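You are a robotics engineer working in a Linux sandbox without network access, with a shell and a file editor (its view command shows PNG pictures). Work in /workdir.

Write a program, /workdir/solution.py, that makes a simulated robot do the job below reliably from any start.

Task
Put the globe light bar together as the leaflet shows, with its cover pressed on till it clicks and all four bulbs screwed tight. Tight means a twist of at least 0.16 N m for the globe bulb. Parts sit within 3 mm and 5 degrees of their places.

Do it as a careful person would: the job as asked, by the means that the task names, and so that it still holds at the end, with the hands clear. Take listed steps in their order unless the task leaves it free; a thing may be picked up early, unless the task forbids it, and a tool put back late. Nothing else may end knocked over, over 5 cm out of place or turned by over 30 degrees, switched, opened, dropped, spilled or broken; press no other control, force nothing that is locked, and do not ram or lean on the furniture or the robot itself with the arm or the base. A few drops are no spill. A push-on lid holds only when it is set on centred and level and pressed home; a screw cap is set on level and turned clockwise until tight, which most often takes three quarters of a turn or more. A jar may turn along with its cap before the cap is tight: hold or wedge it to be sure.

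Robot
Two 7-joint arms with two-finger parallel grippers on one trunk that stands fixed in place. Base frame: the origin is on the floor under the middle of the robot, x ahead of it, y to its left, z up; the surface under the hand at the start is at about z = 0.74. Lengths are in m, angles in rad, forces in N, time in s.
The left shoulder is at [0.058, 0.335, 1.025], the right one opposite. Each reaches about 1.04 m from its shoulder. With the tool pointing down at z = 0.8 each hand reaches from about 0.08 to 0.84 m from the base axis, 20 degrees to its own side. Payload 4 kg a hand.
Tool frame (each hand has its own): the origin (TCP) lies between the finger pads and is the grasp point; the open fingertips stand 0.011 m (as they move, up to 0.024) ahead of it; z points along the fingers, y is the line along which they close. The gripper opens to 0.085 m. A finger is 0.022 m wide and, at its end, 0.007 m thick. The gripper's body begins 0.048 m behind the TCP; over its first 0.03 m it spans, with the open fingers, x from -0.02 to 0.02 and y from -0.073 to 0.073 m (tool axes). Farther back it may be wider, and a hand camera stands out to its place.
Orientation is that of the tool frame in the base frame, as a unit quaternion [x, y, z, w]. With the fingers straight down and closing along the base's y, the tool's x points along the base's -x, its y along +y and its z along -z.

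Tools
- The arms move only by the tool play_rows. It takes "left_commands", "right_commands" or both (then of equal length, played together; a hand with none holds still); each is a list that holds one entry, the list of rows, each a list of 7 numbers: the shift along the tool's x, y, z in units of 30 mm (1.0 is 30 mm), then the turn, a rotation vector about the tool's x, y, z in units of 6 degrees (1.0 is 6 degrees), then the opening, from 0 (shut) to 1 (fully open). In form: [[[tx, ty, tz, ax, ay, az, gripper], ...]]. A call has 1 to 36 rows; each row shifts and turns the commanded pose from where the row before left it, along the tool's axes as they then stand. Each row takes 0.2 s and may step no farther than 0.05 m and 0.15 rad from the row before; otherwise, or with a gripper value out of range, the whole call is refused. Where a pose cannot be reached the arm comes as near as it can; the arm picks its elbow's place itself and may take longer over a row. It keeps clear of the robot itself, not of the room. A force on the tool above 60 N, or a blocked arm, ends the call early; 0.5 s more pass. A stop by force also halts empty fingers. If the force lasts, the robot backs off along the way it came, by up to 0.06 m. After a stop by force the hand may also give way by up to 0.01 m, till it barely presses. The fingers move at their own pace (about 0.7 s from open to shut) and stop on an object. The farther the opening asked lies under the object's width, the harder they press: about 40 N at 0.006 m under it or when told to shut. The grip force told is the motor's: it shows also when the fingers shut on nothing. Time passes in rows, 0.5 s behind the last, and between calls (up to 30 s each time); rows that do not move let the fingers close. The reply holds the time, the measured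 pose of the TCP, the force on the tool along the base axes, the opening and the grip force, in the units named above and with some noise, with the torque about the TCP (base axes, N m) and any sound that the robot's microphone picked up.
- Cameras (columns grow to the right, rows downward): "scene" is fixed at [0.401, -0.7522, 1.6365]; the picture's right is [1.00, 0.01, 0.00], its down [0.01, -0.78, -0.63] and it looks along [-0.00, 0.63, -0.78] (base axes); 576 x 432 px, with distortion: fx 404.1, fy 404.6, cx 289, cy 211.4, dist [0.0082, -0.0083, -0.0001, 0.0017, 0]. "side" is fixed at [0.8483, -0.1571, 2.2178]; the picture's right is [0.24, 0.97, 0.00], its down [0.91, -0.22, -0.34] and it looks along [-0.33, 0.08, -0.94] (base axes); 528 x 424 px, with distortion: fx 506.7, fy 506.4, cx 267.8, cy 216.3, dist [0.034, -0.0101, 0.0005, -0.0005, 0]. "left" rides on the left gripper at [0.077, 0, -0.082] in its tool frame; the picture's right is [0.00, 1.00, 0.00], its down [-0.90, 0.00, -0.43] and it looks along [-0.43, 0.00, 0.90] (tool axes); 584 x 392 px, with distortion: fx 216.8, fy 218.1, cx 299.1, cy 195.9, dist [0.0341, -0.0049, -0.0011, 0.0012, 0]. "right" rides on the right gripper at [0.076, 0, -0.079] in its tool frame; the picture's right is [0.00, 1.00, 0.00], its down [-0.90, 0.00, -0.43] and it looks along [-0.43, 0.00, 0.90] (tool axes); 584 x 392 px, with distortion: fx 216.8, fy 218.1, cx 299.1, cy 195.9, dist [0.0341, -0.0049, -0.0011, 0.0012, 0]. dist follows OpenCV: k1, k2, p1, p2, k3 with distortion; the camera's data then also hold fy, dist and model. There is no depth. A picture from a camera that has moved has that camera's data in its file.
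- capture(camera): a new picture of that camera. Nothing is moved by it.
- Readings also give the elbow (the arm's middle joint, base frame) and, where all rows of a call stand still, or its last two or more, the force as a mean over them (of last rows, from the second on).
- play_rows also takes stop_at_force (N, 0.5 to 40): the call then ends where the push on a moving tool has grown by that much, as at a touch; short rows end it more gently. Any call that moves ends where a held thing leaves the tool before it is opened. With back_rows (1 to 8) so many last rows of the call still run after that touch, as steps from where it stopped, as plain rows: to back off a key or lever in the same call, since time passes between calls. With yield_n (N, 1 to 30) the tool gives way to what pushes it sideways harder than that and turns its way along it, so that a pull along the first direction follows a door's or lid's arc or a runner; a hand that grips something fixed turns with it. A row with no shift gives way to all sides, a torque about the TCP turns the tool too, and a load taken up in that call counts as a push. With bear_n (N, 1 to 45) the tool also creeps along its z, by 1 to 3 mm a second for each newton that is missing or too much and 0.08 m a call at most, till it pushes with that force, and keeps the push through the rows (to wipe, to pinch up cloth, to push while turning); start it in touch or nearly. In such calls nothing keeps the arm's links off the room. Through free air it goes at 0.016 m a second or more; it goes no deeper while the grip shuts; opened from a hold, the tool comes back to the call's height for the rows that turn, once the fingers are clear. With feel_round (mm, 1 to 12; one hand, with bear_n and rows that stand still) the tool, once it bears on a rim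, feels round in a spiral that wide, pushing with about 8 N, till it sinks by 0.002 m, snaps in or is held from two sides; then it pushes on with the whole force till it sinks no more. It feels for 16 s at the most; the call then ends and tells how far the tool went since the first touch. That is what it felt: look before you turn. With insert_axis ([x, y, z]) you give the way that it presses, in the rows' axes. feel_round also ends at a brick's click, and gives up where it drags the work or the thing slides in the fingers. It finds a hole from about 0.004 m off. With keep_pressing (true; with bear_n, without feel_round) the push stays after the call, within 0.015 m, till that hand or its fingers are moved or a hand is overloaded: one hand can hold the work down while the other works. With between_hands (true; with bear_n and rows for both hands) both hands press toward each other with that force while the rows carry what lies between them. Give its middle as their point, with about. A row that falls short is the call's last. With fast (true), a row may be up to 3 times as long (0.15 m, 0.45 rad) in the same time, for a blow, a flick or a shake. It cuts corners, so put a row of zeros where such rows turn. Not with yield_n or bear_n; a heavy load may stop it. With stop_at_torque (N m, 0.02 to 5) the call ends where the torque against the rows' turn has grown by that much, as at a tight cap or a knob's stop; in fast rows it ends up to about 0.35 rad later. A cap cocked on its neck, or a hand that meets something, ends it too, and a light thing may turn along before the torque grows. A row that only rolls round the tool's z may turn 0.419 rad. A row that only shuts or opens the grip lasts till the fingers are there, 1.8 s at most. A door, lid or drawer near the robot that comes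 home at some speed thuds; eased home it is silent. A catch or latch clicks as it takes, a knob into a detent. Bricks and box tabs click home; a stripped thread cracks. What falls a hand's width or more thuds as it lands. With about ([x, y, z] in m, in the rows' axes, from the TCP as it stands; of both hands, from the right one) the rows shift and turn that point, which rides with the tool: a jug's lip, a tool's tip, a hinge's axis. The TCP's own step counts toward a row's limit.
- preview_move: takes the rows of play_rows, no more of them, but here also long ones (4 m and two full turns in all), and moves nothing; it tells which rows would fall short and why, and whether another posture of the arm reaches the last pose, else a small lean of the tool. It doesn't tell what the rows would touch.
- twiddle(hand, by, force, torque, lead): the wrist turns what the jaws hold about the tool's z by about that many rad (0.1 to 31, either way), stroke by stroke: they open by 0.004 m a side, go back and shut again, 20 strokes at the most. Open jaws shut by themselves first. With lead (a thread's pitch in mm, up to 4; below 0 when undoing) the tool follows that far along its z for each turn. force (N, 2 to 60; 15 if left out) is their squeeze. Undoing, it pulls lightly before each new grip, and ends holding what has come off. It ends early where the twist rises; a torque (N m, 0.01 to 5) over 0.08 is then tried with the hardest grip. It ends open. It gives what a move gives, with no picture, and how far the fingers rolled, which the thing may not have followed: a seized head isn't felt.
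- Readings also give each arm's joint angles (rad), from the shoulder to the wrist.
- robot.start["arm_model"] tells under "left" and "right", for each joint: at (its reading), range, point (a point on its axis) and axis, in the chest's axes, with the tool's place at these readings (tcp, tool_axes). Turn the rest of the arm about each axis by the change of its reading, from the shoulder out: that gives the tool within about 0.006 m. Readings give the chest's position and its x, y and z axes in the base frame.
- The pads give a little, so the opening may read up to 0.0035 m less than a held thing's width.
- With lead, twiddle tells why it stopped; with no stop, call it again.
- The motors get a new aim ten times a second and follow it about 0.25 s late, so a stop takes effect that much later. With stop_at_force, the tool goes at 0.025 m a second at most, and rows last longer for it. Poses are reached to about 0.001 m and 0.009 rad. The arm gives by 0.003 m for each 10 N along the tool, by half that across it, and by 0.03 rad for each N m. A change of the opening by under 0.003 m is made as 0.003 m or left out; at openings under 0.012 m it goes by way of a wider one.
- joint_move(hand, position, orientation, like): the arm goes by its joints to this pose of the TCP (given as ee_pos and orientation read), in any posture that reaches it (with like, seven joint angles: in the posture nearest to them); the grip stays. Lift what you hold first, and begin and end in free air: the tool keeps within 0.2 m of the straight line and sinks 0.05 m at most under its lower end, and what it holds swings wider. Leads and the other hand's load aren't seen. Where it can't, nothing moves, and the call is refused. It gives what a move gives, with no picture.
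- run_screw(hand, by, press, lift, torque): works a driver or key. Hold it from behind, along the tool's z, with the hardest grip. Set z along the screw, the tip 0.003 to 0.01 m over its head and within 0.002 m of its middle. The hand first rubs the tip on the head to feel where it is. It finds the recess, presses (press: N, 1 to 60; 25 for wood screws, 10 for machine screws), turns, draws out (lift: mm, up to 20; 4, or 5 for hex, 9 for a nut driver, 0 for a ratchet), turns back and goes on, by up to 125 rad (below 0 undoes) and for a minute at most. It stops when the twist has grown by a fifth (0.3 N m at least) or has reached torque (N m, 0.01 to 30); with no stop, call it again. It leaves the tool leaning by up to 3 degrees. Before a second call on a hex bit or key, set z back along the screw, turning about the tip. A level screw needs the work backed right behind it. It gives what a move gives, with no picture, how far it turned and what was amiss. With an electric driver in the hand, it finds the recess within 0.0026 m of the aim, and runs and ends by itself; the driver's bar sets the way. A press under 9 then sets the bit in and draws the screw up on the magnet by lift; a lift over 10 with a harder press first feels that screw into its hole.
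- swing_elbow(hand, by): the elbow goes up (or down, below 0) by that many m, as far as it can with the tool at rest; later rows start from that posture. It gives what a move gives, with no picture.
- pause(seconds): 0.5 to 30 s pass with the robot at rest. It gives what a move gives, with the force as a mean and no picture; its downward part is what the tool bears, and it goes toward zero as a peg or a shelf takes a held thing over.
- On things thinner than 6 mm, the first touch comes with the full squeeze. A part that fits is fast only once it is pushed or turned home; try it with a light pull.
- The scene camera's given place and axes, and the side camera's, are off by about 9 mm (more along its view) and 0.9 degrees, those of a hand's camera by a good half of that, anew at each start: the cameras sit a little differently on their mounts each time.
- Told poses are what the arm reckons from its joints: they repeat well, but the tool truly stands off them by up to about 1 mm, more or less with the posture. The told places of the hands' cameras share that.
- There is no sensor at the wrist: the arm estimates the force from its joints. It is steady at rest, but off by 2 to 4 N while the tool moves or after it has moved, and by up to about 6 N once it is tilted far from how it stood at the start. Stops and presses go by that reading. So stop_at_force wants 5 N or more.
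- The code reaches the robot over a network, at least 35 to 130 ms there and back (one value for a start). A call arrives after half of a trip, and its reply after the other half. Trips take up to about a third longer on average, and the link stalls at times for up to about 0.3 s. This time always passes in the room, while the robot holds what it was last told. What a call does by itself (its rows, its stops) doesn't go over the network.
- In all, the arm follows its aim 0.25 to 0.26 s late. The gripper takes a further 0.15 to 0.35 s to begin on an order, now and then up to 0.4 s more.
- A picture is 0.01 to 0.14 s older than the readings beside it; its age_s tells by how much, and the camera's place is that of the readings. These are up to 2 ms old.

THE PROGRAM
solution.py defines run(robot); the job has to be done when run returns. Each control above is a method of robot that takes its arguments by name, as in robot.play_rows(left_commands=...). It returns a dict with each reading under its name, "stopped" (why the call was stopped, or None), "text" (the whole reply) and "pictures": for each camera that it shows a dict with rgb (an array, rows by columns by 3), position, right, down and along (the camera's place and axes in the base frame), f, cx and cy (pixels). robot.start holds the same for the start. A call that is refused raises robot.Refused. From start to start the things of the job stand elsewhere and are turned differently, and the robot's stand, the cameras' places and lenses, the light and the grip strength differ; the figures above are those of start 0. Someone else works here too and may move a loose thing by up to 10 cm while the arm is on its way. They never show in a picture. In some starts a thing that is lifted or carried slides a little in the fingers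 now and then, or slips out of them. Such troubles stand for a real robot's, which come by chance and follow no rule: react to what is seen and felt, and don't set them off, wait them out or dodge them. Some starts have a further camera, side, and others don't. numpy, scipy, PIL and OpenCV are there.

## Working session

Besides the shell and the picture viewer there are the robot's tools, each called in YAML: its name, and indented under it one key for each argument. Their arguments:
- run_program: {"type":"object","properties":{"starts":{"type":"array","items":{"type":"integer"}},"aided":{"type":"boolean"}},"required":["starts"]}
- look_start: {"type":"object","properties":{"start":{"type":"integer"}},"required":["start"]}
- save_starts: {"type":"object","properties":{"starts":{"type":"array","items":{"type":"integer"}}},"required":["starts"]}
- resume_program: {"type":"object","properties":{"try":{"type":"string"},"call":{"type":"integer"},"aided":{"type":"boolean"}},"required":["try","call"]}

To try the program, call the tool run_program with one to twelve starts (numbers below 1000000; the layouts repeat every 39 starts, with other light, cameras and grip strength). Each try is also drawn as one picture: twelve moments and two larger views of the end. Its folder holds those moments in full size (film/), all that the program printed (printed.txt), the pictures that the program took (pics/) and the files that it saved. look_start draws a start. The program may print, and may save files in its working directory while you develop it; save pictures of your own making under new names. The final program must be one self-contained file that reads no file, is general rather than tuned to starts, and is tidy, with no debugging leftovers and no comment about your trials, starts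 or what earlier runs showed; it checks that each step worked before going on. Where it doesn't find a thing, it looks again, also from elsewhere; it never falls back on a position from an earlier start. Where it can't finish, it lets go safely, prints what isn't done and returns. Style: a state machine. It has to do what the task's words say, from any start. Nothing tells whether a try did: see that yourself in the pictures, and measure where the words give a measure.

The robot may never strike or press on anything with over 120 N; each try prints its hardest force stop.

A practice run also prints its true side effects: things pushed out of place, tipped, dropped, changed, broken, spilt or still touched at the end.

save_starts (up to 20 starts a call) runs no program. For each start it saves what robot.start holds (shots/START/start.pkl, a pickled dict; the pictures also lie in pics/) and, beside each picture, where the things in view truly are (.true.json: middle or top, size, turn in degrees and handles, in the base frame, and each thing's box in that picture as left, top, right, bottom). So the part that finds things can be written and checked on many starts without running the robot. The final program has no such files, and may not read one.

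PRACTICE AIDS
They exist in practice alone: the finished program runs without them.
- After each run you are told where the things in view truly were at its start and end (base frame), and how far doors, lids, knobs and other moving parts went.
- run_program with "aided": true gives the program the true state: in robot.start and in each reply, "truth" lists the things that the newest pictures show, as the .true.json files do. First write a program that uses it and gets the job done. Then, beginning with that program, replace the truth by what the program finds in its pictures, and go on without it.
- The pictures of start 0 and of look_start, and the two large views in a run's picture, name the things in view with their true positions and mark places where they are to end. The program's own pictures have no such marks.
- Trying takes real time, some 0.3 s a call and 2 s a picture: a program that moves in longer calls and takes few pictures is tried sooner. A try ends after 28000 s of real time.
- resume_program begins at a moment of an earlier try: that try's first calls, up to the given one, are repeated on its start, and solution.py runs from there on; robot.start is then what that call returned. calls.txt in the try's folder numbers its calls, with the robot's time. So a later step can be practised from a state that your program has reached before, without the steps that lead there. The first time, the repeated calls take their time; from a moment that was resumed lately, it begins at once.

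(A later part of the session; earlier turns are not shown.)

```bash
cd /workdir && cat src/50_arm.py src/60_plan.py
```

```text
# ------------------------------------------------------------------ the arms

FINGERS_DOWN = np.diag([1.0, -1.0, -1.0])
WRIST, FOREARM, UPPER_ARM = 0.3095, 0.314, 0.42
HOVER = 0.08            # the hand looks from this far above a grip or a seat


class Hindered(Exception):
    """A move did not end where it was meant to."""


def aimed(point, direction, facing):
    """The tool at a point, along a direction, with its camera side toward the azimuth facing."""
    return pose(point, turn_between(-UP, direction) @ turn(UP * facing) @ FINGERS_DOWN)


def facing_of(tools):
    x, z = tools[..., :3, 0], tools[..., :3, 2]
    level = x + (z - UP) * (x[..., 2] / (1 - z[..., 2]))[..., None]
    return np.arctan2(level[..., 1], level[..., 0])


class Arm:
    """One arm with its hand and camera. Every move starts from the pose last read."""

    def __init__(self, robot, side):
        self.robot, self.side, self.sign = robot, side, 1 if side == "left" else -1
        model = robot.start["arm_model"][side]
        self.shoulder = np.add(robot.start["chest position"], model["point"][1])
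        self.roll_sense = -np.sign(np.dot(model["axis"][6], model["tool_axes"][2]))
        self.mount = None       # how its camera truly sits, once calibrated
        self.bar = None         # the bar's frame as this arm reckons it
        self.heard_snap = False
        self.note(robot.start)
        self.opening = FULL_GAP
        self.home = aimed((0.36, 0.38 * self.sign, 1.04), -UP, -2.0 * self.sign)

    def note(self, reply):
        self.reply = reply
        rotation = Rotation.from_quat(reply[self.side + "_orientation"]).as_matrix()
        self.tool = pose(reply[self.side + "_ee_pos"], rotation)
        self.gap = reply[self.side + "_finger_gap"]
        self.heard_snap |= "snap" in reply["text"]
        return reply

    def look(self):
        picture = self.robot.capture(camera=self.side)["pictures"][self.side]
        return View(picture, self.mount, self.tool, self.gap)

    @property
    def gripping(self):
        return self.gap > self.opening + 0.003

    def holds(self, kind):
        return self.gripping and -0.0045 < self.gap - KINDS[kind].width < 0.0025

    def wrist(self, tools):
        return tools[..., :3, 3] - WRIST * tools[..., :3, 2] - self.shoulder

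    def bearing(self, tools):
        """The forearm's azimuth, with the elbow held a little outward."""
        wrist = self.wrist(tools)
        return np.arctan2(wrist[..., 1], wrist[..., 0]) - 0.2 * self.sign

    def roll(self, tools):
        return wrap(facing_of(tools) - self.bearing(tools))

    def strain(self, tools, lift=0.0):
        """How awkward poses are for this arm, also when lifted; infinite where out of reach."""
        wrist = self.wrist(tools) + UP * lift
        length = np.linalg.norm(wrist, axis=-1)
        at_wrist = np.arccos(np.clip(
            (length ** 2 + FOREARM ** 2 - UPPER_ARM ** 2) / (2 * length * FOREARM), -1, 1))
        slope = np.arcsin(wrist[..., 2] / length) - at_wrist
        forearm = unit(wrist * (1, 1, 0)) * np.cos(slope)[..., None] + UP * np.sin(slope)[..., None]
        bend = np.arccos(np.clip(np.sum(forearm * tools[..., :3, 2], -1), -1, 1))
        tilt, roll = np.arccos(np.clip(-tools[..., 2, 2], -1, 1)), np.abs(self.roll(tools))
        cost = ((tilt / 0.6) ** 2 + 2 * ramp(length, 0.68, 0.73) + 2 * ramp(-length, -0.34, -0.27)
                + ramp(roll, 2.2, 2.75) + ramp(-bend, -0.35, 0) + ramp(bend, 1.7, 2.0))
        crossed = (tools[..., 1, 3] * self.sign < -0.2) | (wrist[..., 1] * self.sign < -0.5)
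        within = (length > 0.27) & (length < 0.728) & (roll < 2.75) & (bend < 2.0) & (tilt < 1.1)
        return np.where(within & ~crossed, cost, np.inf)

    def glide(self, start, goal, step=0.04):
        """The poses from start to goal, turning the way round that the last joint allows."""
        first, distance = self.roll(start), apart(start, goal)
        if start is self.tool and abs(first) > 2.6:
            told = self.roll_sense * self.reply[self.side + "_joint angles"][6]
            first = told + wrap(first - told)
        swing = self.roll(goal) - first + self.bearing(goal) - self.bearing(start)
        if abs(wrap(swing)) < 0.3 and distance < 0.15:
            swing = wrap(swing)
        lean = np.linalg.norm(goal[:3, 2] - start[:3, 2])
        for count in itertools.count(int(max(distance / step, np.hypot(swing, lean) / 0.13)) + 1):
            poses = [aimed(start[:3, 3] + share * (goal - start)[:3, 3],
                           unit(start[:3, 2] + share * (goal - start)[:3, 2]),
                           facing_of(start) + share * swing)
                     for share in np.arange(1, count + 1) / count]
            if max(angle_of(inverse(a) @ b) for a, b in zip([start] + poses, poses)) < 0.14:
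                return poses

    def path(self, stops, step=0.04, start=None):
        """The poses through these stops, resting for a row at each."""
        poses, last = [], self.tool if start is None else start
        for stop in stops:
            poses += self.glide(last, stop, step)
            poses.append(poses[-1])
            last = stop
        return poses

    def rows(self, poses, start=None):
        starts = [self.tool if start is None else start, *poses]
        steps = [inverse(a) @ b for a, b in zip(starts, poses)]
        return [[*map(float, step[:3, 3] / 0.03),
                 *map(float, Rotation.from_matrix(step[:3, :3]).as_rotvec(degrees=True) / 6),
                 self.opening / FULL_GAP] for step in steps]

    def play(self, rows, **options):
        for first in range(0, len(rows), 36):
            commands = {self.side + "_commands": [rows[first:first + 36]]}
            if self.note(self.robot.play_rows(**commands, **options))["stopped"]:
                break
        return self.reply

    def can_follow(self, poses):
        """Whether the robot expects to follow these poses."""
        few = poses[::-int(np.ceil(len(poses) / 36))][::-1]
        try:
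            reply = self.robot.preview_move(**{self.side + "_commands": [self.rows(few)]})
        except self.robot.Refused:
            return True
        return "would fall short" not in reply["text"]

    def move(self, *stops, step=0.04):
        for _ in range(3):
            if self.play(self.rows(self.path(stops, step)))["stopped"]:
                raise Hindered(self.reply["stopped"])
            stops = stops[-1:]
            miss = inverse(self.tool) @ stops[0]
            if np.linalg.norm(miss[:3, 3]) < 0.004 and angle_of(miss) < 0.03:
                return
            if np.linalg.norm(miss[:3, 3]) > 0.03 or angle_of(miss) > 0.2:
                break
        raise Hindered("the arm fell short")

    def lower(self, depth, force=8.0, step=0.004):
        """Go straight down until something is touched, and tell whether it was."""
        rows = self.rows(self.glide(self.tool, raised(self.tool, -depth), step))
        return bool(self.play(rows, stop_at_force=force)["stopped"])

    def settle_at(self, goal, points):
        """Come down to a pose till these points of the tool frame are right to a hair."""
        for _ in range(3):
            self.move(raised(goal, 0.009), goal, step=0.01)
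            if np.abs(apply(self.tool, points) - apply(goal, points))[:, :2].max() < 0.00035:
                return

    def set_gap(self, gap):
        self.opening = min(gap, FULL_GAP)
        self.play(self.rows([self.tool]))


# ------------------------------------------------------------------ planning

SPINS = np.arange(24) * np.pi / 12
LEANS = {"holder": (0, -0.2, 0.2, -0.4, 0.4, -0.6, 0.6, -0.8),
         "cover": (0, -0.15, 0.15, -0.3, 0.3),
         "sleeve": (0, -0.2, 0.2, -0.4, 0.4, -0.6, 0.6, -0.8),
         "bulb": (-0.6, -0.45, -0.75, -0.3, -0.9)}
WIDE, NARROW = 0.012, 0.006     # by how much the fingers open beyond a part's width


@dataclass
class Plan:
    arm: Arm
    part: Thing
    grasp: np.ndarray       # the tool in the part's frame
    goal: np.ndarray        # the part's frame when it is let go
    slot: int               # None where it is only put down elsewhere
    cost: float

    @property
    def pick(self):
        return self.part.frame @ self.grasp

    @property
    def place(self):
        return self.goal @ self.grasp


def grasps_of(part):
    """Tool poses in a part's frame from which it can be mounted, the pads on its sides."""
    kind, up = KINDS[part.kind], part.frame[2, :3]
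    first = np.arctan2(up[1], up[0]) if abs(up[2]) < 0.9 else 0.0
    spins, places = SPINS, [(0, 0)]
    if part.kind == "cover":
        spins, places = (0, np.pi), itertools.product((0, -0.012, 0.012, -0.024, 0.024), (0, 0.005))
    grasps = np.array([pose((along, 0, kind.grip + higher), turn(UP * (first + spin)) @ FINGERS_DOWN)
                       @ pose(rotation=turn(Y_AXIS * lean)) @ pose(-UP * kind.behind)
                       for along, higher in places for lean in LEANS[part.kind] for spin in spins])
    tools = part.frame @ grasps
    return grasps[(np.abs(tools[:, 2, 1]) < 0.3) & (tools[:, 2, 2] < -0.4)]


def any_grasps_of(part):
    """Grasps that do for moving a part: a globe can be taken from any side but its neck's."""
    if part.kind != "bulb":
        return grasps_of(part)
    grasps = inverse(part.frame) @ pose(part.point) @ globe_grasps()
    return grasps[(np.abs(grasps[:, 2, 1]) < 0.57) & (grasps[:, 2, 2] < 0.6)]


@functools.lru_cache(maxsize=None)
def globe_grasps():
    """Tool poses round a globe at the origin, from above and aslant, deep and shallow."""
    directions = [-UP] + [way * np.sin(tilt) - UP * np.cos(tilt)
                          for tilt in (0.25, 0.5, 0.75) for way in spokes(8)]
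    tools = np.array([aimed(-behind * direction, direction, facing)
                      for behind in (0.007, 0.014) for direction in directions for facing in SPINS])
    return tools[np.abs(tools[:, 2, 1]) < 0.45]


def turned_copies(frame, count):
    """The frame in that many turns about the vertical through its origin."""
    return np.array([pose(frame[:3, 3], turn(UP * 2 * np.pi * k / count) @ frame[:3, :3])
                     for k in range(count)])


def crowding(table, tool, kind, things, slack=0.0):
    """The cost of how near the hand comes to things on its way down, and the opening to use."""
    near = [thing for thing in things
            if np.linalg.norm(thing.point - tool[:3, 3]) < EXTENT[thing.kind] + 0.3]
    way = [tool, raised(tool, 0.025), raised(tool, HOVER)]
    for gap, penalty in ((KINDS[kind].width + WIDE, 0), (KINDS[kind].width + NARROW, 2)):
        room = table.hand_room(way, gap, near) + table.slack + slack
        if room > 0.0025 - 0.001 * penalty:
            return penalty + 0.006 / np.clip(room, 0.002, 0.012), gap
        if room < -0.003:
            break
    return np.inf, gap


def plans_for(table, arm, part, grasps, goals, slot=None, ignore=(), most=5):
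    """The best ways for an arm to take a part to one of these goal frames."""
    things = table.things(part, *ignore)
    picks, places = part.frame @ grasps, goals[:, None] @ grasps
    held_at = (grasps @ pose(UP * KINDS[part.kind].behind))[:, :3, 3] - UP * KINDS[part.kind].grip
    cost = (arm.strain(picks, HOVER) + arm.strain(places, HOVER) + 60 * np.linalg.norm(held_at, axis=1)
            + 0.1 * np.abs(arm.roll(picks) - arm.roll(arm.tool))
            + 0.1 * np.abs(arm.roll(places) - arm.roll(picks)))
    crowded, plans = {}, []
    for index in np.argsort(cost, axis=None):
        g, k = np.unravel_index(index, cost.shape)
        total = cost[g, k]
        if total == np.inf or (len(plans) >= most and total + 1 > plans[most - 1].cost):
            break
        for tool in (picks[k], places[g, k]):
            key = (np.round(tool, 3) + 0.0).tobytes()
            if key not in crowded and total < np.inf:
                crowded[key] = crowding(table, tool, part.kind, things)[0]
            total += crowded.get(key, 0)
        if total < np.inf:
            plans = sorted(plans + [Plan(arm, part, grasps[k], goals[g], slot, total)],
                           key=lambda plan: plan.cost)
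    return plans[:most]


def mounting_plans(table, arm, part, ignore=()):
    """Ways to put a part into the open slot that lies nearest to the arm and can be served."""
    seats = {slot: table.seat(part.kind, slot) for slot in table.open_slots(part.kind)}
    for slot in sorted(seats, key=lambda slot: np.linalg.norm(seats[slot][:3, 3] - arm.shoulder)):
        goals = turned_copies(seats[slot], KINDS[part.kind].turns)
        plans = plans_for(table, arm, part, grasps_of(part), goals, slot, ignore)
        if plans:
            return plans
    return []


def free_spots(table, part, arm):
    """Places on the bare mat with room all round, those handiest for the arm first."""
    spots = apply(table.axes, table.cells[::2, ::2][table.bare[::2, ::2]]) + UP * 0.002
    spots = spots[table.on_mat(spots, 0.06) & (local(table.axes, spots)[:, 1] < 0.2)]
    room = np.min([thing.distance(spots) - 0.02 * (thing.kind in ("bar", "leaflet"))
                   for thing in table.things(part)], 0)
    reach = np.linalg.norm((spots - arm.shoulder)[:, :2], axis=1)
    worth = (np.minimum(room, 0.085) - 0.15 * np.maximum(np.abs(reach - 0.47) - 0.1, 0)
             - 0.02 * np.linalg.norm(spots - part.point, axis=1))
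    chosen = []
    for k in np.argsort(-worth):
        if room[k] > 0.04 and all(np.linalg.norm(spots[k] - spot) > 0.06 for spot in chosen):
            chosen.append(spots[k])
    return [np.array([*spot[:2], TABLE]) for spot in chosen]


def laid_down(bulb):
    """The rotation of a bulb, tipped so that its base rests on the table."""
    level = unit(bulb[:3, 2] * (1, 1, 0))
    return None


def resting_frames(part, spot, arm):
    """How a part may be left at a spot: upright, or a bulb with its base away from the arm."""
    if part.kind != "bulb":
        return turned_copies(pose(spot), 24)
    frames = turned_copies(pose(spot + UP * GLOBE, laid_down(part.frame)), 16)
    return frames[unit(frames[:, :2, 2]) @ unit((arm.shoulder - spot)[:2]) > 0.3]


def relay_plans(table, arms, part):
    """Ways to put a part down where the arm that is best placed for an open slot can take it."""
    seats = [table.seat(part.kind, slot)[:3, 3] for slot in table.open_slots(part.kind)]
    server = min(arms, key=lambda arm: 0.15 * np.linalg.norm(part.point - arm.shoulder) + min(
        max(np.linalg.norm(seat - arm.shoulder), 0.68) for seat in seats))
    arms = [arm for arm in arms if can_take(table, arm, part, table.things(part))]
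    for spot in free_spots(table, part, server)[:20] if arms else ():
        goals = resting_frames(part, spot, server)
        goals = goals[[clearance(apply(goal, part_skin(part.kind)), table.things(part)).min() > 0.02
                       for goal in goals]]
        plans = [plan for arm in arms for plan in plans_for(table, arm, part, any_grasps_of(part), goals)]
        if plans:
            return sorted(plans, key=lambda plan: plan.cost)
    return []


def can_take(table, arm, part, things):
    picks = part.frame @ any_grasps_of(part)
    return any(crowding(table, pick, part.kind, things)[0] < np.inf
               for pick in picks[arm.strain(picks, HOVER) < np.inf])


def in_the_way(table, arms, part):
    """Whether a part lies where the cover goes, or will be shut in once the bar is filled."""
    if table.bar.distance(part.point) > 0.1:
        return False
    flat = apply(part.frame, part_skin(part.kind)) * (1, 1, 0) + UP * (TABLE + 0.01)
    if Thing("cover", table.seat("cover", 0)).distance(flat).min() < 0.002:
        return True
    kinds = list(KINDS)[:list(KINDS).index(part.kind) + 1]
    filled = [Thing(kind, table.seat(kind, slot)) for kind in kinds for slot in range(KINDS[kind].count)]
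    return not any(can_take(table, arm, part, table.fixtures() + filled) for arm in arms)


def route(table, arm, start, goal, load=None):
    """Stops from start to goal, at the lowest height at which hand and load clear everything."""
    things = table.things() if load is None else table.things(load.part)
    points, margins = hand_skin(round(arm.gap, 2))
    if load is not None:
        carried = local(load.grasp, part_skin(load.part.kind))
        points, margins = np.vstack([points, carried]), np.append(margins, np.zeros(len(carried)))
    if apart(start, goal) < 0.012 and angle_of(inverse(start) @ goal) < 0.1:
        return [goal]
    lowest = max(start[2, 3], goal[2, 3])
    best = (-np.inf, None)
    for rise, inward in itertools.product((0, 0.025, 0.05, 0.08, 0.12), (0, 0.1, 0.2)):
        ends = [raised(end, lowest + rise - end[2, 3]) for end in (start, goal)]
        if inward:
            way = arm.glide(*ends)
            middle = way[len(way) // 2]
            ends.insert(1, shifted(middle, -inward * table.axes[:3, 1]))
        ends = [pulled_in(arm, end) for end in ends]
        way = np.array([ends[0], *arm.path(ends[1:], start=ends[0])])
        swept = np.stack([apply(tool, points) for tool in way])
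        room = min((table.room(swept, things) - margins).min(), swept[..., 2].min() - TABLE - 0.042)
        stops = [end for end in ends if min(apart(end, start), apart(end, goal)) > 0.004] + [goal]
        if room > 0.012:
            return stops
        best = max(best, (room, stops), key=lambda item: item[0])
    if best[0] < 0.002:
        raise Hindered("no clear way")
    return best[1]


def pulled_in(arm, tool):
    """The pose, moved level toward the shoulder as far as the arm's length demands."""
    wrist = arm.wrist(tool)
    level = np.linalg.norm(wrist[:2])
    allowed = np.sqrt(max(0.728 ** 2 - wrist[2] ** 2, 0.04))
    return shifted(tool, -unit(wrist * (1, 1, 0)) * max(0, level - allowed))


def viewpoint(table, arm, point, distance, facings):
    """A clear, reachable pose with the tool pointing at a point from that distance."""
    outward = unit((point - arm.shoulder) * (1, 1, 0))
    for tilt in np.arange(0, 0.75, 0.1):
        direction = outward * np.sin(tilt) - UP * np.cos(tilt)
        for facing in facings:
            tool = aimed(point - distance * direction, direction, facing)
            if arm.strain(tool, 0.02) < np.inf and table.hand_room([tool], FULL_GAP, table.things()) > 0.02:
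                return tool
    return None
```

```bash
cd /workdir && cat src/70_job.py; cat logx.py; cat build.py ed.py
```

```text
# ------------------------------------------------------------------- the job

TIGHT = 0.30            # N m, well above the 0.16 asked for
# Where a part does not go in, it is tried aside: along the pads, across them, and turned.
NUDGES = np.array([(0, 0, 0), (1, 0, 0), (-1, 0, 0), (0, 0, 0), (0, 1, 0), (0, -1, 0),
                   (2, 0, 1), (-2, 0, -1), (0, 0, 1), (0, 0, -1), (1, -1, 0), (-1, 1, 0)])


class Job:
    """The state machine. Each state is a method that returns the next state.

    locate -> survey -> choose -> reach -> grip -> carry -> insert -> check -> choose ...
    After the cover comes press, after a bulb tighten. A part that is in the way, or out
    of one arm's reach, goes by put_down. A missing part leads to search, a move that was
    stopped to recover. It ends in finish.
    """

    def __init__(self, robot):
        self.robot = robot
        self.arms = [Arm(robot, "right"), Arm(robot, "left")]
        self.table = None
        self.plan = None
        self.holding = False
        self.clicked = False
        self.searches = 0
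        self.mishaps = 0

    def run(self):
        state = self.locate
        for _ in range(700):
            try:
                state = state()
            except (Hindered, self.robot.Refused) as trouble:
                print(f"{state.__name__}: {trouble}")
                state = self.recover
            if state is None:
                return
        self.finish()

    # Moving and looking, for all states.

    def use(self, arm):
        """Make an arm the working one, with the other one out of its way."""
        for other in self.arms:
            if other is not arm:
                self.park(other)
        self.arm = arm
        if arm.bar is not None:
            self.table.bar.frame = arm.bar

    def park(self, arm):
        if apart(arm.tool, arm.home) > 0.02:
            arm.move(*route(self.table, arm, arm.tool, arm.home))

    def travel(self, goal):
        load = self.plan if self.holding else None
        stops = route(self.table, self.arm, self.arm.tool, goal, load)
        self.arm.move(*stops, step=0.025 if self.holding else 0.04)

    def view_of(self, point, distance, facing=None):
        """Point the working hand at a point and take a picture; None where it cannot."""
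        facing = facing_of(self.arm.tool) if facing is None else facing
        facings = facing + 0.3 * np.array([0, 1, -1, 2, -2, 3, -3])
        tool = viewpoint(self.table, self.arm, point, distance, facings)
        if tool is None:
            return None
        self.travel(tool)
        return self.arm.look()

    def view_from_aside(self, point, distance, swing):
        """A picture of a point with the hand turned by that much, the way it has room to turn."""
        arm = self.arm
        return self.view_of(point, distance, facing_of(arm.tool) - swing * np.sign(arm.roll(arm.tool)))

    def nearest_arm(self, point):
        arms = [arm for arm in self.arms if arm.mount is not None]
        return min(arms, key=lambda arm: np.linalg.norm(arm.shoulder - point))

    def expect_load(self):
        if not self.arm.holds(self.plan.part.kind):
            raise Hindered(f"the {self.plan.part.kind} is not in the fingers as it was")

    def look_at_load(self):
        """Take a picture, and measure how the part sits in the fingers."""
        arm, plan = self.arm, self.plan
        self.expect_load()
        part, view = plan.part, arm.look()
        frame = arm.tool @ inverse(plan.grasp)
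        pivot = arm.tool @ pose(UP * KINDS[part.kind].behind)
        spin = {"holder": 0.03, "cover": 0.006, "sleeve": 0.0, "bulb": 0.03}[part.kind]
        firm = fit(part.kind, frame, [view], (0.001, 0.0007, 0.0004, 0.004, 0.008, spin), pivot=pivot)
        slid = fit(part.kind, frame, [view], (0.003, 0.0007, 0.003, 0.01, 0.09, 2 * spin), pivot=pivot)
        found = slid if slid.quality > max(firm.quality + 0.1, 0.5) else firm
        if found.quality > 0.4:
            plan.grasp = inverse(found.frame) @ arm.tool
        part.frame = arm.tool @ inverse(plan.grasp)
        return view

    def seat_in(self, view, kind, slot):
        """The frame that a part is to take, as this picture shows its place."""
        table = self.table
        if kind in ("holder", "cover"):
            found = fit("bar", table.bar.frame, [view], (0.0012, 0.0012, 0.0005, 0, 0, 0.005),
                        table.things(table.bar))
            change = found.frame @ inverse(table.bar.frame)
        else:
            holder = table.seat("holder", slot)
            found = fit("socket", holder, [view], (0.0012, 0.0012, 0.0002, 0, 0, 0), [self.plan.part])
            change = found.frame @ inverse(holder)
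        return (change if found.quality > 0.35 else np.eye(4)) @ table.seat(kind, slot)

    def placing(self, goal):
        """The tool pose that brings the held part to a goal with the least turn."""
        plan, kind = self.plan, self.plan.part.kind
        frame = self.arm.tool @ inverse(plan.grasp)
        rotation = turn_between(frame[:3, 2], goal[:3, 2]) @ frame[:3, :3]
        if kind in ("holder", "cover") and plan.slot is not None:
            error = yaw_of(goal) - yaw_of(rotation)
            rotation = turn(UP * wrap(error, 2 * np.pi / KINDS[kind].turns)) @ rotation
        return pose(goal[:3, 3], rotation) @ plan.grasp

    def let_go(self):
        self.arm.set_gap(KINDS[self.plan.part.kind].width + NARROW + 0.001)
        self.plan.part.frame = self.arm.tool @ inverse(self.plan.grasp)
        self.holding = False
        self.arm.move(pulled_in(self.arm, raised(self.arm.tool, HOVER)), step=0.025)

    # The states.

    def locate(self):
        """Find the bar and the leaflet, if need be with the hands drawn back."""
        pictures = self.robot.start["pictures"]
        for rise in (0.05, 0.05, None):
            arms = {arm.side: arm for arm in self.arms}
            views = [View(picture, tool=arms[name].tool if name in arms else None)
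                     for name, picture in pictures.items()]
            bar, score = find_bar(views, (0.5, 0), 0.6, np.arange(0, 2 * np.pi, 0.04))
            if score > 0.4:
                leaflet, _ = find_leaflet(views, bar)
                leaflet = fit("leaflet", leaflet, views, (0.015, 0.008, 0, 0, 0, 0.03)).frame
                self.table = Table(bar, leaflet)
                for view in views:
                    self.table.map_mat(view)
                return self.survey
            if rise:
                for arm in self.arms:
                    arm.move(shifted(arm.tool, (-0.04, 0.06 * arm.sign, rise)))
                pictures = {name: self.robot.capture(camera=name)["pictures"][name] for name in pictures}
        return self.finish

    def survey(self):
        """Calibrate each hand's camera on the bar, and look over its half of the table."""
        table, seen = self.table, []
        for arm in self.arms:
            side = np.sign(local(table.axes, arm.shoulder)[0])
            point = apply(table.axes, (0.08 * side, 0, BAR_TOP))
            if np.linalg.norm(point - arm.shoulder) > 0.85:
                continue
            self.use(arm)
            toward = np.arctan2(*(point - arm.shoulder)[1::-1]) - 0.2 * arm.sign
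            rolls = np.sign(arm.roll(arm.tool)) * np.array([2.4, 1.4, 0.2, -0.9, -2.2])
            views = [self.view_of(point + along * side * table.axes[:3, 0], distance, toward + roll)
                     for roll, distance, along in zip(rolls, (0.2, 0.11, 0.18, 0.11, 0.15),
                                                      (0, 0.07, -0.13, -0.13, 0.07))]
            views = [view for view in views if view is not None]
            result = calibrate(views, table.bar.frame)
            if result is None:
                continue
            arm.mount, arm.bar = result
            table.bar.frame = arm.bar
            for view in views:
                view.remount(arm.mount)
            for u, v, facing in ((0.3, 0.12, side), (0.3, -0.05, 2 * side)):
                view = self.view_of(apply(table.axes, (u * side, v, 0)), 0.26,
                                    yaw_of(table.axes) + np.pi / 2 + facing * -np.pi / 2)
                views += [view] if view else []
            seen += views
        if not seen:
            return self.retry(self.survey)
        leaflet = fit("leaflet", table.leaflet.frame, seen, (0.008, 0.008, 0, 0, 0, 0.02))
        table.leaflet.frame = leaflet.frame
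        table.find_cover(seen, table.bar.point, 0.4)
        for view in seen:
            table.scan(view)
        return self.choose

    def retry(self, state):
        self.mishaps += 1
        return state if self.mishaps < 25 else self.finish

    def next_kind(self):
        return next((kind for kind in KINDS if self.table.open_slots(kind)), None)

    def choose(self):
        """Pick the next thing to do, in the leaflet's order."""
        table, kind = self.table, self.next_kind()
        if not self.clicked and any(cover.failures < 3 for cover in table.mounted("cover")):
            return self.press
        if any(not bulb.tight and bulb.failures < 3 for bulb in table.mounted("bulb")):
            return self.tighten
        if kind is None:
            return self.finish
        arms = [arm for arm in self.arms if arm.mount is not None]
        for table.slack in (0.0, 0.003):
            for plan in itertools.chain.from_iterable(self.options(kind, arms)):
                self.use(plan.arm)
                if self.feasible(plan):
                    self.plan = plan
                    return self.reach
        return self.search

    def options(self, kind, arms):
        """Lists of plans, the most useful first."""
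        table = self.table
        for part in table.loose() if kind in ("holder", "cover") else ():
            if part.kind in ("sleeve", "bulb") and part.failures < 6 and in_the_way(table, arms, part):
                yield relay_plans(table, arms, part)
        pairs = sorted(itertools.product(table.loose(kind), arms), key=lambda pair: (
            np.linalg.norm(pair[0].point - pair[1].shoulder) + 0.2 * pair[0].failures
            + 0.15 * (pair[1] is not self.arm) + 3 * min(table.bar.distance(pair[0].point), 0.08)))
        pairs = [(part, arm) for part, arm in pairs if part.failures < 6]
        for part, arm in pairs:
            yield mounting_plans(table, arm, part)
        for part in {part: None for part, _ in pairs if kind != "cover"}:
            yield relay_plans(table, arms, part)
        for part, arm in pairs:
            others = [other for other in table.loose() if other is not part and other.kind != "cover"]
            for plan in mounting_plans(table, arm, part, others)[:1]:
                for other in others:
                    if any(crowding(table, tool, kind, [other])[0] == np.inf for tool in (plan.pick, plan.place)):
                        yield relay_plans(table, arms, other)

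    def feasible(self, plan):
        arm = plan.arm
        above_pick, above_place = raised(plan.pick, HOVER), raised(plan.place, HOVER)
        try:
            stops = [*route(self.table, arm, arm.tool, above_pick), plan.pick, above_pick,
                     *route(self.table, arm, above_pick, above_place, plan), plan.place]
        except Hindered:
            return False
        return arm.can_follow(arm.path(stops))

    def search(self):
        """Look over the table again, from other places each time."""
        table, kind = self.table, self.next_kind()
        self.searches += 1
        if self.searches > 8:
            return self.finish
        for part in table.loose():
            part.failures /= 2
        spots = [apply(table.axes, (u, v, 0)) for u in (-0.48, -0.24, 0, 0.24, 0.48) for v in (-0.1, 0.16)]
        last = self.arm.tool[:3, 3] * (1, 1, 0) + UP * TABLE
        views, before = [], table.loose(kind)
        for spot in [last] + sorted(spots, key=lambda spot: np.linalg.norm(spot - last)):
            self.use(self.nearest_arm(spot))
            view = self.view_of(spot, 0.2, 1.9 * self.searches)
            if view is None:
                continue
            views.append(view)
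            table.scan(view)
            if kind == "cover":
                table.find_cover(views, table.bar.point, 0.5)
            if any(part not in before for part in table.loose(kind)):
                break
        return self.choose

    def reach(self):
        """Go above the part and look again, since it may have been moved."""
        arm, plan, table = self.arm, self.plan, self.table
        part = plan.part
        arm.opening = KINDS[part.kind].width + WIDE
        for height in (HOVER, 0.04):
            planned = plan.pick
            self.travel(raised(planned, height)) if height == HOVER else arm.move(raised(planned, height))
            if not self.sees(part, arm.look()):
                part.failures += 1
                return self.look_round
            shift = inverse(planned) @ plan.pick
            cost, arm.opening = crowding(table, plan.pick, part.kind, table.things(part), 0.001)
            if np.linalg.norm(shift[:3, 3]) > 0.012 or angle_of(shift) > 0.2 or cost == np.inf:
                part.failures += 0.3
                arm.move(raised(planned, HOVER))
                return self.choose
        return self.grip

    def sees(self, part, view):
        """Find the part in a close picture, keeping the planned grasp as it was in the room."""
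        before = part.frame
        if part.kind == "cover":
            self.table.scan(view)
            found = fit("cover", before, [view], (0.002, 0.002, 0, 0, 0, 0.01), self.table.things(part))
            part.frame = found.frame
            return found.quality > 0.45
        kind = part.kind
        part.seen_from = np.inf
        if part not in self.table.scan(view) or part.kind != kind:
            return False
        rotation = turn_between(before[:3, 2], part.frame[:3, 2]) @ before[:3, :3]
        if kind == "holder":
            rotation = turn(UP * wrap(yaw_of(part.frame) - yaw_of(rotation), np.pi / 2)) @ rotation
        part.frame = pose(part.point, rotation)
        return True

    def look_round(self):
        """The part is not where it was: look at that spot from higher up."""
        table, part = self.table, self.plan.part
        if part in table.parts:
            table.parts.remove(part)
        self.arm.move(pulled_in(self.arm, raised(self.arm.tool, 0.04)))
        self.arm.opening = FULL_GAP
        spot, views = part.point * (1, 1, 0) + UP * TABLE, []
        for swing in (0, 1.5):
            view = self.view_from_aside(spot, 0.2, swing)
            if view is not None:
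                views.append(view)
                table.scan(view)
        if part.kind == "cover" and views:
            table.find_cover(views, spot, 0.2)
        return self.retry(self.choose)

    def grip(self):
        arm, plan = self.arm, self.plan
        kind = plan.part.kind
< truncated lines 325-345 >
...slot is None else self.insert

    def insert(self):
        """Measure part and seat in one picture, lower the part, and feel whether it went in."""
        arm, plan, table = self.arm, self.plan, self.table
        name = plan.part.kind
        kind, is_cover = KINDS[name], name == "cover"
        ends = np.array([(-0.14, 0, 0), (0.14, 0, 0)]) * is_cover - UP * BULB_TIP * (name == "bulb")
        seat = table.seat(name, plan.slot)
        for attempt, (along, across, turned) in enumerate(NUDGES):
            if attempt % 3 == 0:
                above = pulled_in(arm, raised(self.placing(seat), HOVER))
                aside = [shifted(above, -0.065 * table.axes[:3, 1])] * is_cover
                arm.move(above, *aside, step=0.025)
                seat = self.seat_in(self.look_at_load(), name, plan.slot)
                tool = self.placing(seat)
                if (arm.strain(tool) == np.inf
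                        or table.hand_room([tool], arm.gap + NARROW, table.things(plan.part)) < -0.001):
                    break
                arm.move(*[above] * is_cover, raised(tool, kind.entry + 0.02), step=0.025)
            pads = unit(np.cross(tool[:3, 1], UP))
            aim = self.placing(shifted(seat, 0.0008 * (along * pads + across * np.cross(UP, pads)))
                               @ flat_pose(0, 0, 0, turned * (0.005 if is_cover else 0.025)))
            arm.settle_at(raised(aim, kind.entry + 0.004), local(plan.grasp, ends))
            arm.heard_snap = False
            arm.lower(kind.entry + 0.011, force=12.0 if is_cover else 8.0, step=0.003)
            self.expect_load()
            if arm.tool[2, 3] - tool[2, 3] < 0.0045:
                self.let_go()
                self.clicked |= is_cover and arm.heard_snap
                return self.check
            arm.move(raised(aim, kind.entry + 0.012), step=0.01)
        plan.part.failures += 1
        return self.take_back

    def check(self):
        """See that the part sits where it belongs, if need be from other sides too."""
        plan, table = self.plan, self.table
        part, seat = plan.part, table.seat(plan.part.kind, plan.slot)
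        for swing in (None, 1.2, 2.4):
            view = self.arm.look() if swing is None else self.view_from_aside(part.point, 0.13, swing)
            if view is None:
                continue
            found = fit(part.kind, seat, [view], (0.001, 0.001, 0.002, 0.005, 0.005, 0.005))
            if found.quality > 0.35 and abs(found.frame[2, 3] - seat[2, 3]) < 0.005:
                part.slot, part.frame, part.failures = plan.slot, seat, 0
                table.scan(view)
                self.searches = 0
                return self.choose
        return self.look_round

    def take_back(self):
        """Find a free spot for a part that would not go in, to take it anew."""
        arm, plan, table = self.arm, self.plan, self.table
        arm.move(pulled_in(arm, raised(arm.tool, 0.04)))
        things, kind = table.things(plan.part), plan.part.kind
        for spot in free_spots(table, plan.part, arm):
            goals = turned_copies(pose(spot), 24)
            if kind == "bulb":
                away = unit(plan.grasp[:3, 2] * (1, 1, 0))
                lying = turn_between(away * np.cos(BULB_DROOP) - UP * np.sin(BULB_DROOP), -UP)
                goals = turned_copies(pose(spot + UP * GLOBE, lying), 24)
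            for goal in goals[np.argsort(arm.strain(goals @ plan.grasp, HOVER))[:8]]:
                tool = goal @ plan.grasp
                if (arm.strain(tool, HOVER) + crowding(table, tool, kind, things)[0] < np.inf
                        and clearance(apply(goal, part_skin(kind)), things).min() > 0.01):
                    plan.goal, plan.slot = goal, None
                    self.travel(raised(plan.place, HOVER))
                    return self.put_down
        return self.finish

    def put_down(self):
        arm, plan = self.arm, self.plan
        self.look_at_load()
        arm.move(raised(self.placing(plan.goal), 0.012), step=0.02)
        arm.lower(0.016, force=6.0, step=0.002)
        self.let_go()
        plan.part.seen_from = np.inf
        plan.part.failures += 0.7
        self.table.scan(arm.look())
        return self.choose

    def press(self):
        """Press the cover with the shut fingers till it clicks: in its middle, else toward its ends."""
        table = self.table
        cover = table.mounted("cover")[0]
        point = apply(cover.frame, ((0, -0.095, 0.095)[int(cover.failures)], 0, COVER_HEIGHT))
        cover.failures += 1
        self.use(self.nearest_arm(point))
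        arm = self.arm
        tool = viewpoint(table, arm, point, 0.08, yaw_of(table.axes) + np.array([np.pi, 0]))
        if tool is None:
            return self.choose
        arm.opening, arm.heard_snap = 0.0, False
        self.travel(tool)
        touch = tool @ pose(UP * (0.08 - tip_ahead(0.0)))
        arm.move(raised(touch, 0.03))
        arm.lower(0.036, step=0.003)
        too_high = arm.tool[2, 3] - touch[2, 3] > 0.006
        for force in () if too_high else (20, 32, 45):
            if not arm.heard_snap:
                arm.play(arm.rows([arm.tool] * 6), bear_n=force)
        arm.play(arm.rows(arm.path([tool])))
        self.clicked = arm.heard_snap
        if too_high:
            cover.slot, cover.frame = None, raised(cover.frame, 0.006)
        return self.choose

    def tighten(self):
        """Take a bulb that stands in its holder from above, and screw it in till the twist is reached."""
        table = self.table
        bulb = next(bulb for bulb in table.mounted("bulb") if not bulb.tight and bulb.failures < 3)
        bulb.failures += 1
        tools = np.array([aimed(bulb.point + UP * KINDS["bulb"].behind, -UP, facing) for facing in SPINS])
        arm = min((arm for arm in self.arms if arm.mount is not None),
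                  key=lambda arm: arm.strain(tools).min() + 2 * (arm is not self.arm))
        self.use(arm)
        tool = tools[np.argmin(arm.strain(tools) + 0.1 * np.abs(arm.roll(tools) - arm.roll(arm.tool)))]
        above = pulled_in(arm, raised(tool, 0.05))
        arm.opening = KINDS["bulb"].width + 0.018
        self.travel(above)
        before = fit("bulb", bulb.frame, [arm.look()], (0.0012, 0.0012, 0.0005, 0, 0, 0))
        if before.quality > 0.4:
            tool = shifted(tool, (before.frame[:3, 3] - bulb.point) * (1, 1, 0))
        arm.settle_at(tool, np.zeros((1, 3)))
        rolled, reached = 0.0, False
        while not reached and rolled < 30:
            reply = arm.note(self.robot.twiddle(hand=arm.side, by=22 - min(rolled, 18), force=15,
                                                torque=TIGHT, lead=THREAD_PITCH * 1000))
            rolled += max(abs(reply["fingers rolled"]), 2)
            reached = "torque asked" in (reply["stopped"] or "")
        arm.opening = arm.gap
        arm.move(above)
        after = fit("bulb", raised(before.frame, -THREAD_DEPTH / 2), [arm.look()],
                    (0.0003, 0.0003, 0.004, 0, 0, 0))
        sunk = table.seat("bulb", bulb.slot)[2, 3] - after.frame[2, 3]
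        bulb.tight = reached and (rolled > 15 or sunk > 0.7 * THREAD_DEPTH)
        bulb.frame = raised(table.seat("bulb", bulb.slot), -np.clip(sunk, 0, THREAD_DEPTH))
        return self.choose

    def recover(self):
        """After a move that went wrong: get clear, and find out where the part is."""
        arm = self.arm
        if self.holding and arm.gripping:
            self.plan.part.failures += 1
            return self.retry(self.take_back)
        arm.play(arm.rows(arm.path([pulled_in(arm, raised(arm.tool, max(0.0, TABLE + 0.15 - arm.tool[2, 3])))])))
        if self.holding:
            self.holding = False
            self.plan.part.frame = arm.tool @ inverse(self.plan.grasp)
            return self.retry(self.look_round)
        if self.plan is not None:
            self.plan.part.failures += 1
        return self.retry(self.choose if self.table and self.table.parts else self.locate)

    def finish(self):
        """Leave the hands clear, and say what is not done."""
        if self.table is None:
            print("Not done: the light bar was not found.")
            return None
        for arm in self.arms:
            try:
                if self.holding and arm is self.arm:
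                    arm.lower(0.25)
                    self.let_go()
                self.park(arm)
            except (Hindered, self.robot.Refused) as trouble:
                print(f"finish: {trouble}")
        missing = [f"{len(self.table.open_slots(kind))} {kind}(s) not mounted"
                   for kind in KINDS if self.table.open_slots(kind)]
        missing += ["the cover has not clicked" for _ in self.table.mounted("cover") if not self.clicked]
        missing += ["a bulb is not tight" for bulb in self.table.mounted("bulb") if not bulb.tight]
        print("Not done: " + "; ".join(missing) if missing else "Done.")
        return None


def run(robot):
    Job(robot).run()

# ---- development logging
import time as _t, pickle as _p, traceback as _tb
_L=open('log.txt','w'); _T0=_t.time()
def log(*a): print(*a,file=_L); _L.flush()
def mm(v): return ' '.join('%.1f'%(x*1000) for x in np.ravel(v))
def fr(f): return mm(f[:3,3])+' y%.1f t%.1f'%(np.degrees(yaw_of(f) if tilt_of(f)<.5 else np.arctan2(-f[1,2],-f[0,2])),np.degrees(tilt_of(f)))
_STD=('time','left_','right_','chest','left joints','right joints','stopped in')
_N=[0]; _TRUTH={}
class _R:
    def __init__(s,r): s.r=r; s.start=r.start; s.Refused=r.Refused; s.t=0
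    def __getattr__(s,n):
        def f(**k):
            t=_t.time()
            try: r=getattr(s.r,n)(**k)
            except s.Refused as e: log('   REFUSED',n,e); raise
            _N[0]+=1; dt=_t.time()-t
            if n=='capture':
                log('   #%d capture %s'%(_N[0],k['camera']),*[l for l in r['text'].split('\n') if 'heard' in l]); _TRUTH[_N[0]]=r.get('truth')
            elif n=='preview_move': log('   #%d preview %.1fs'%(_N[0],dt),r['text'][:230])
            else:
                h=k.get('hand') or ('left' if 'left_commands' in k else 'right'); s.t=r['time']
                x=[l for l in r['text'].split('\n') if not l.startswith(_STD)]
                T=pose(r[h+'_ee_pos'],Rotation.from_quat(r[h+'_orientation']).as_matrix())
                log('   #%d %s %s%s t%.0f %.1fs'%(_N[0],h[0],n[:4],len(k[h+'_commands'][0]) if n=='play_rows' else '',r['time'],dt),mm(T[:3,3]),'f%.0f t%.0f'%(np.degrees(facing_of(T)),np.degrees(np.arccos(min(1,-T[2,2])))),'F',r[h+'_wrist_force'],'gap',mm(r[h+'_finger_gap']),'J',r[h+'_joint angles'][4:],{a:b for a,b in k.items() if 'comm' not in a and a!='hand'} or '',' | '.join(x)[:300],'STOP:'+r['stopped'][:110] if r['stopped'] and n=='play_rows' else '')
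            return r
        return f
_fit=fit
def fit(kind,frame,views,spread,others=(),pivot=None):
    r=_fit(kind,frame,views,spread,others,pivot)
    import sys
    who=sys._getframe(1).f_code.co_name
    if who not in('measure','<listcomp>'):
        ax=frame if pivot is None else pivot; d=Rotation.from_matrix(ax[:3,:3].T@r.frame[:3,:3]@frame[:3,:3].T@ax[:3,:3]).as_rotvec(degrees=True)
        log('      fit',who,kind,'q%.2f n%d'%(r.quality,r.count),'d',mm((r.frame-frame)[:3,3]@ax[:3,:3]),'r',d.round(1))
        if len(views)==1 and who!='calibrate': overlay(kind,r.frame,views[0],others,'%s_%d'%(who,int(1000*max(spread[:3]))))
    return r
def overlay(kind,f,v,others,tag):
    im=cv2.resize(np.clip(v.image,0,255).astype(np.uint8)[...,::-1],None,fx=2,fy=2,interpolation=cv2.INTER_CUBIC)
    px=Trace(kind,f,v,others,3).pixels
    if not len(px): return
    for q in px: cv2.circle(im,tuple(int(x) for x in np.round((q+.5)*2-.5)),1,(0,0,255),-1)
    lo=np.maximum(0,px.min(0)*2-50).astype(int); hi=(px.max(0)*2+50).astype(int)
    cv2.imwrite('ov_%03d_%s_%s.jpg'%(_N[0],kind,tag),im[lo[1]:hi[1],lo[0]:hi[0]])
_cal=calibrate
def calibrate(views,bar):
    r=_cal(views,bar)
    log('   CAL',None if r is None else (mm(r[0][:3,3]),mm(Rotation.from_matrix(r[0][:3,:3]).as_rotvec()),fr(r[1]))); return r
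_look=Arm.look; _LOOKS={}
def look(self):
    v=_look(self); _LOOKS[_N[0]]=(self.side,self.mount,self.tool,self.gap); return v
Arm.look=look
_TABLES={}
def _wrap(name):
    f=getattr(Job,name)
    def g(self):
        p=self.plan
        log('==',name,'#%d real %.0f'%(_N[0],_t.time()-_T0),*(() if name!='reach' else (p.arm.side,p.part.kind,fr(p.part.frame),'slot',p.slot,'cost %.1f'%p.cost,'goal',fr(p.goal))))
        if self.table: _TABLES[_N[0]]=(name,[(q.kind,q.frame,q.slot) for q in self.table.things()],p and (p.part.kind,p.part.frame,p.grasp,p.slot))
        if name=='choose':
            log('   loose:','; '.join(q.kind[0]+' '+' '.join('%.0f'%(x*1000) for x in q.point[:2]) for q in self.table.loose()))
            _p.dump((self.table,[(a.mount,a.reply) for a in self.arms],self.clicked,self.arm.side),open('snap_%03d.pkl'%_N[0],'wb')) if SNAP else 0
        return f(self)
    g.__name__=name; setattr(Job,name,g)
SNAP=False
_NAME={'holder':'porcelain lampholder','cover':'chrome cover','sleeve':'brass sleeve','bulb':'globe bulb'}
_MID={'holder':.022,'cover':.0105,'sleeve':.013,'bulb':-.0135}
_lal=Job.look_at_load
def look_at_load(self):
    v=_lal(self); p=self.plan.part; T=_TRUTH.get(_N[0])
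    if T:
        T=T['things'] if isinstance(T,dict) else T
        c=apply(p.frame,UP*_MID[p.kind]); L=[t for t in T if t['name']==_NAME[p.kind]]
        if L:
            t=min(L,key=lambda t:np.linalg.norm(t['centre']-c))
            log('      truth-est',p.kind,mm(t['centre']-c),'tilt %s est %.0f'%(t['tilt'],np.degrees(tilt_of(p.frame))),'yaw %s est %.1f'%(t['yaw'],np.degrees(yaw_of(p.frame))))
    return v
Job.look_at_load=look_at_load
for _n in 'locate survey choose search reach look_round grip carry insert check take_back put_down press tighten recover finish'.split(): _wrap(_n)
def run(robot):
    try: Job(_R(robot)).run()
    except Exception: log(_tb.format_exc()); print(_tb.format_exc()[-600:])
    _p.dump((_LOOKS,_TABLES,_TRUTH),open('state.pkl','wb'))
    print('calls',_N[0],'real %.0f'%(_t.time()-_T0))
import glob,sys
src=''.join(open(f).read() for f in sorted(glob.glob('/workdir/src/*.py')))
open('/workdir/core.py','w').write(src)
if len(sys.argv)>1:
    if sys.argv[1]=='final': open('/workdir/solution.py','w').write(src.rstrip()+'\n')
    else: open('/workdir/solution.py','w').write(src+'\n'+open(sys.argv[1]).read())
def sub(p,*pairs):
    p='/workdir/src/'+p; s=open(p).read()
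    for a,b in zip(pairs[::2],pairs[1::2]):
        assert s.count(a)==1,(p,a,s.count(a)); s=s.replace(a,b)
    open(p,'w').write(s)
def method(p,name,text):
    """replace a def (method or function) by name"""
    import re
    p='/workdir/src/'+p; s=open(p).read()
    m=re.search(r'^( *)def %s\('%name,s,re.M); ind=m.group(1)
    e=re.search(r'\n+(?=^ {0,%d}[^ \n)])|\n+\Z'%len(ind),s[m.end():],re.M)
    s=s[:m.start()]+text.strip('\n')+s[m.end()+e.start():]
    open(p,'w').write(s)
```

```bash
cd /workdir && grep -n "def grip" src/70_job.py; sed -n 318,350p src/70_job.py; cat t_up.py; cat brief.py; cat rv.py; cat t_top2.py; nproc
```

```text
322:    def grip(self):
        if part.kind == "cover" and views:
            table.find_cover(views, spot, 0.2)
        return self.retry(self.choose)

    def grip(self):
        arm, plan = self.arm, self.plan
        kind = plan.part.kind
        arm.move(raised(plan.pick, 0.034))
        if not arm.lower(arm.tool[2, 3] - plan.pick[2, 3]):
            before, opening = arm.tool, arm.opening
            arm.set_gap(KINDS[kind].width - 0.009)
            if arm.holds(kind):
                grasp = inverse(plan.part.frame) @ before
                middle = local(grasp, UP * KINDS[kind].grip)
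                plan.grasp = grasp @ pose(Y_AXIS * middle[1])
                self.holding = True
                return self.carry
            arm.set_gap(opening)
        plan.part.failures += 1
        arm.move(raised(plan.pick, HOVER))
        return self.look_round

    def carry(self):
        arm, plan = self.arm, self.plan
        arm.move(pulled_in(arm, raised(arm.tool, 0.06)), step=0.02)
        self.look_at_load()
        self.travel(raised(plan.place, HOVER))
        return self.put_down if plan.slot is None else self.insert

    def insert(self):
        """Measure part and seat in one picture, lower the part, and feel whether it went in."""
        arm, plan, table = self.arm, self.plan, self.table
        name = plan.part.kind
# upright sleeves and holders: detection in all views against truth
from rv import *
import importlib
from t_top import table_at
NAME={'holder':'porcelain lampholder','sleeve':'brass sleeve','bulb':'globe bulb'}
for M in [importlib.import_module(m) for m in sys.argv[2:]]:
    E=[];kind=sys.argv[1]
    for d in sorted(glob.glob('runs/016*')):
        r=Run(d)
        for n in list(r.looks)[::2]:
            if n<33 or r.table(n)[0] not in('reach','check','look_round'): continue
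            T=r.extra[n]; T=T['things'] if isinstance(T,dict) else T; v=None
            for x in T:
                if x['name']!=NAME[kind] or x['tilt']>3 or x['centre'][2]>.763: continue
                c=np.array(x['centre'])
                if np.linalg.norm(r.looks[n][2][:3,3]-c)>.25: continue
                v=v or M.View(r.picture(n),*r.looks[n][1:4]); o=[t for t in r.things(n) if np.linalg.norm(t.point[:2]-c[:2])>.02]
                if not v.shows(c+.012*spokes(4),o).all(): continue
                f=M.fit(kind,pose((*(c[:2]+(.001,-.001)),TABLE)),[v],(.002,.002,0,0,0,0),o)
                E.append((np.linalg.norm(v.eye-c),f.quality,1e3*np.linalg.norm(f.frame[:2,3]-c[:2])))
    E=np.array(E)
    for lo,hi in((0,.2),(.2,.5)):
        e=E[(E[:,0]>lo)&(E[:,0]<hi)]; print(M.__name__,hi,len(e),'q',np.percentile(e[:,1],[0,5,25,50,75]).round(2),'err',np.percentile(e[:,2],[50,75,95,100]).round(1))
import sys,re
for d in sys.argv[1:]:
    d=d if d.startswith('runs') else 'runs/'+d
    out=[];print('##',d[5:],open(d+'/printed.txt').read().strip().replace('\n',' / ')[:400]); st=''; cal=[]
    for l in open(d+'/log.txt'):
        l=l.rstrip(); w=l.split()
        if not w: continue
        if l.startswith('=='):
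            st=w[1]
            if st=='reach': out.append('|%s %s%s%s'%(w[2],w[5][0].upper(),w[6][0],w[13].replace('None','>'))); 
            elif st=='carry': out.append('^')
            elif st not in('choose','grip','insert','check','locate','survey','put_down','tighten'): out.append('[%s%s]'%(st,w[2]))
        elif w[0]=='fit':
            q=float(w[3][1:])
            if w[1]=='check' and q<.45 or w[1]=='seat_in' and q<.5: out.append('%s%.2f'%(w[1][0].upper(),q))
        elif w[0]=='truth-est':
            if w[1]!='bulb' and max(abs(float(x)) for x in w[2:5])>2.2: out.append('ERR(%s)'%','.join(w[2:5]))
        elif 'CAL' in l: cal.append(re.findall(r'y-?[\d.]+|None',l)[-1])
        elif 'preview' in l:
            if 'every row' not in l: out.append('noprev')
        elif 'stop_at_force' in l and st=='insert': out.append('v')
        elif ' twid ' in l: out.append('t%.0f'%float(re.search(r'rolled: (-?[\d.]+)',l).group(1))+('!' if 'torque asked' in l else '?' if 'stopped' in l else ''))
        elif 'STOP' in l and not (st in('press','put_down') and 'as much as was asked' in l): out.append('STOP'+w[0])
        elif 'REFUSED' in l or 'Error' in l: out.append('!!'+l.strip()[:100])
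        if 'heard' in l: out.append(re.search(r'heard: *(\w+)',l).group(1).upper()+(re.search(r"bear_n': (\d+)",l).group(1) if 'bear_n' in l else w[0]))
    s=' '.join(out); s=re.sub(r'(?<=[\^v]) v','v',s); s=re.sub(r'(?<=[\^v]) v','v',s).replace(' ^','^')
    print(' '.join(cal),s)
import pickle,glob,json,re,sys,numpy as np,cv2
from core import *
import core
from mont import mont
class Run:
    def __init__(s,d):
        s.d=d if d.startswith('runs') else 'runs/'+d
        st=pickle.load(open(s.d+'/state.pkl','rb')); s.looks,s.tables=st[:2]; s.extra=st[2] if len(st)>2 else {}
        caps=[int(l.split()[0][1:]) for l in open(s.d+'/log.txt') if re.match(r'\s+#\d+ capture',l)]
        pics=sorted((f for f in glob.glob(s.d+'/pics/*.png') if not f.split('/')[-1].startswith('000')),key=lambda f:int(f.split('/')[-1].split('_')[0]))
        assert len(caps)==len(pics),(len(caps),len(pics))
        s.pics=dict(zip(caps,pics))
    def picture(s,n):
        p=json.load(open(s.pics[n][:-3]+'json')); p['rgb']=cv2.imread(s.pics[n])[...,::-1]; return p
    def view(s,n):
        L=s.looks[n]; side,mount,tool,gap=L[:4]
        if mount is None: mount=next(v[1] for v in s.looks.values() if v[0]==side and v[1] is not None)
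        return View(s.picture(n),mount,tool,gap)
    def table(s,n): return s.tables[max(k for k in s.tables if k<n)]
    def things(s,n): return [Thing(k,f,slot=sl) for k,f,sl in s.table(n)[1]]
def crop(v,pt,half=0.07,size=300,marks=()):
    c=v.project(np.array(pt)); r=half/v.scale(np.array(pt)); k=size/2/r
    M=np.array([[k,0,size/2-k*c[0]],[0,k,size/2-k*c[1]]])
    im=cv2.warpAffine(np.clip(v.image,0,255).astype(np.uint8)[...,::-1],M,(size,size),flags=cv2.INTER_CUBIC)
    for col,px in zip([(0,0,255),(255,0,0),(0,255,255)],marks):
        for q in px: cv2.circle(im,tuple(int(round(x*8)) for x in M@[*q,1]),6,col,-1,cv2.LINE_AA,3)
    return im
def bdir(f): d=-f[:3,2]; return 'az%.0f dr%.0f'%(np.degrees(np.arctan2(d[1],d[0])),np.degrees(-np.arcsin(d[2])))
from t_top import *
CASES=(('016_start4',(133,135,137,139,177,187,223,234,272,280),'holder',(.784,-.423),-65),('016_start11',(238,243,245,247,284,298,300,326,343,389),'sleeve',(.745,-.148),-146))
if __name__=='__main__':
  for d,ns,kind,xy,az in CASES:
    r=Run(d); f=lying_frame(kind,xy,np.radians(az)); mid=Thing(kind,f).middle
    for n in ns:
        v=r.view(n); P=grid(mid,.03,.002,KINDS[kind].rest).reshape(-1,3); s=lying_scores(kind,v,P); b=P[s.argmax()]
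        a=fit(kind,f,[v],(.001,.001,0,0,0,.03),(),pose(mid)); m=measure(kind,True,b,v,())
        ims.append(crop(v,mid,.045,200,[Trace(kind,a.frame,v,(),3).pixels,Trace(kind,m.frame,v,(),3).pixels])); lab.append('s%.2f e%.0f q%.2f/%.2f'%(s.max(),1e3*np.linalg.norm(b-mid),a.quality,m.quality))
  mont(ims,5,'v/m2.png',1,lab)
2
```

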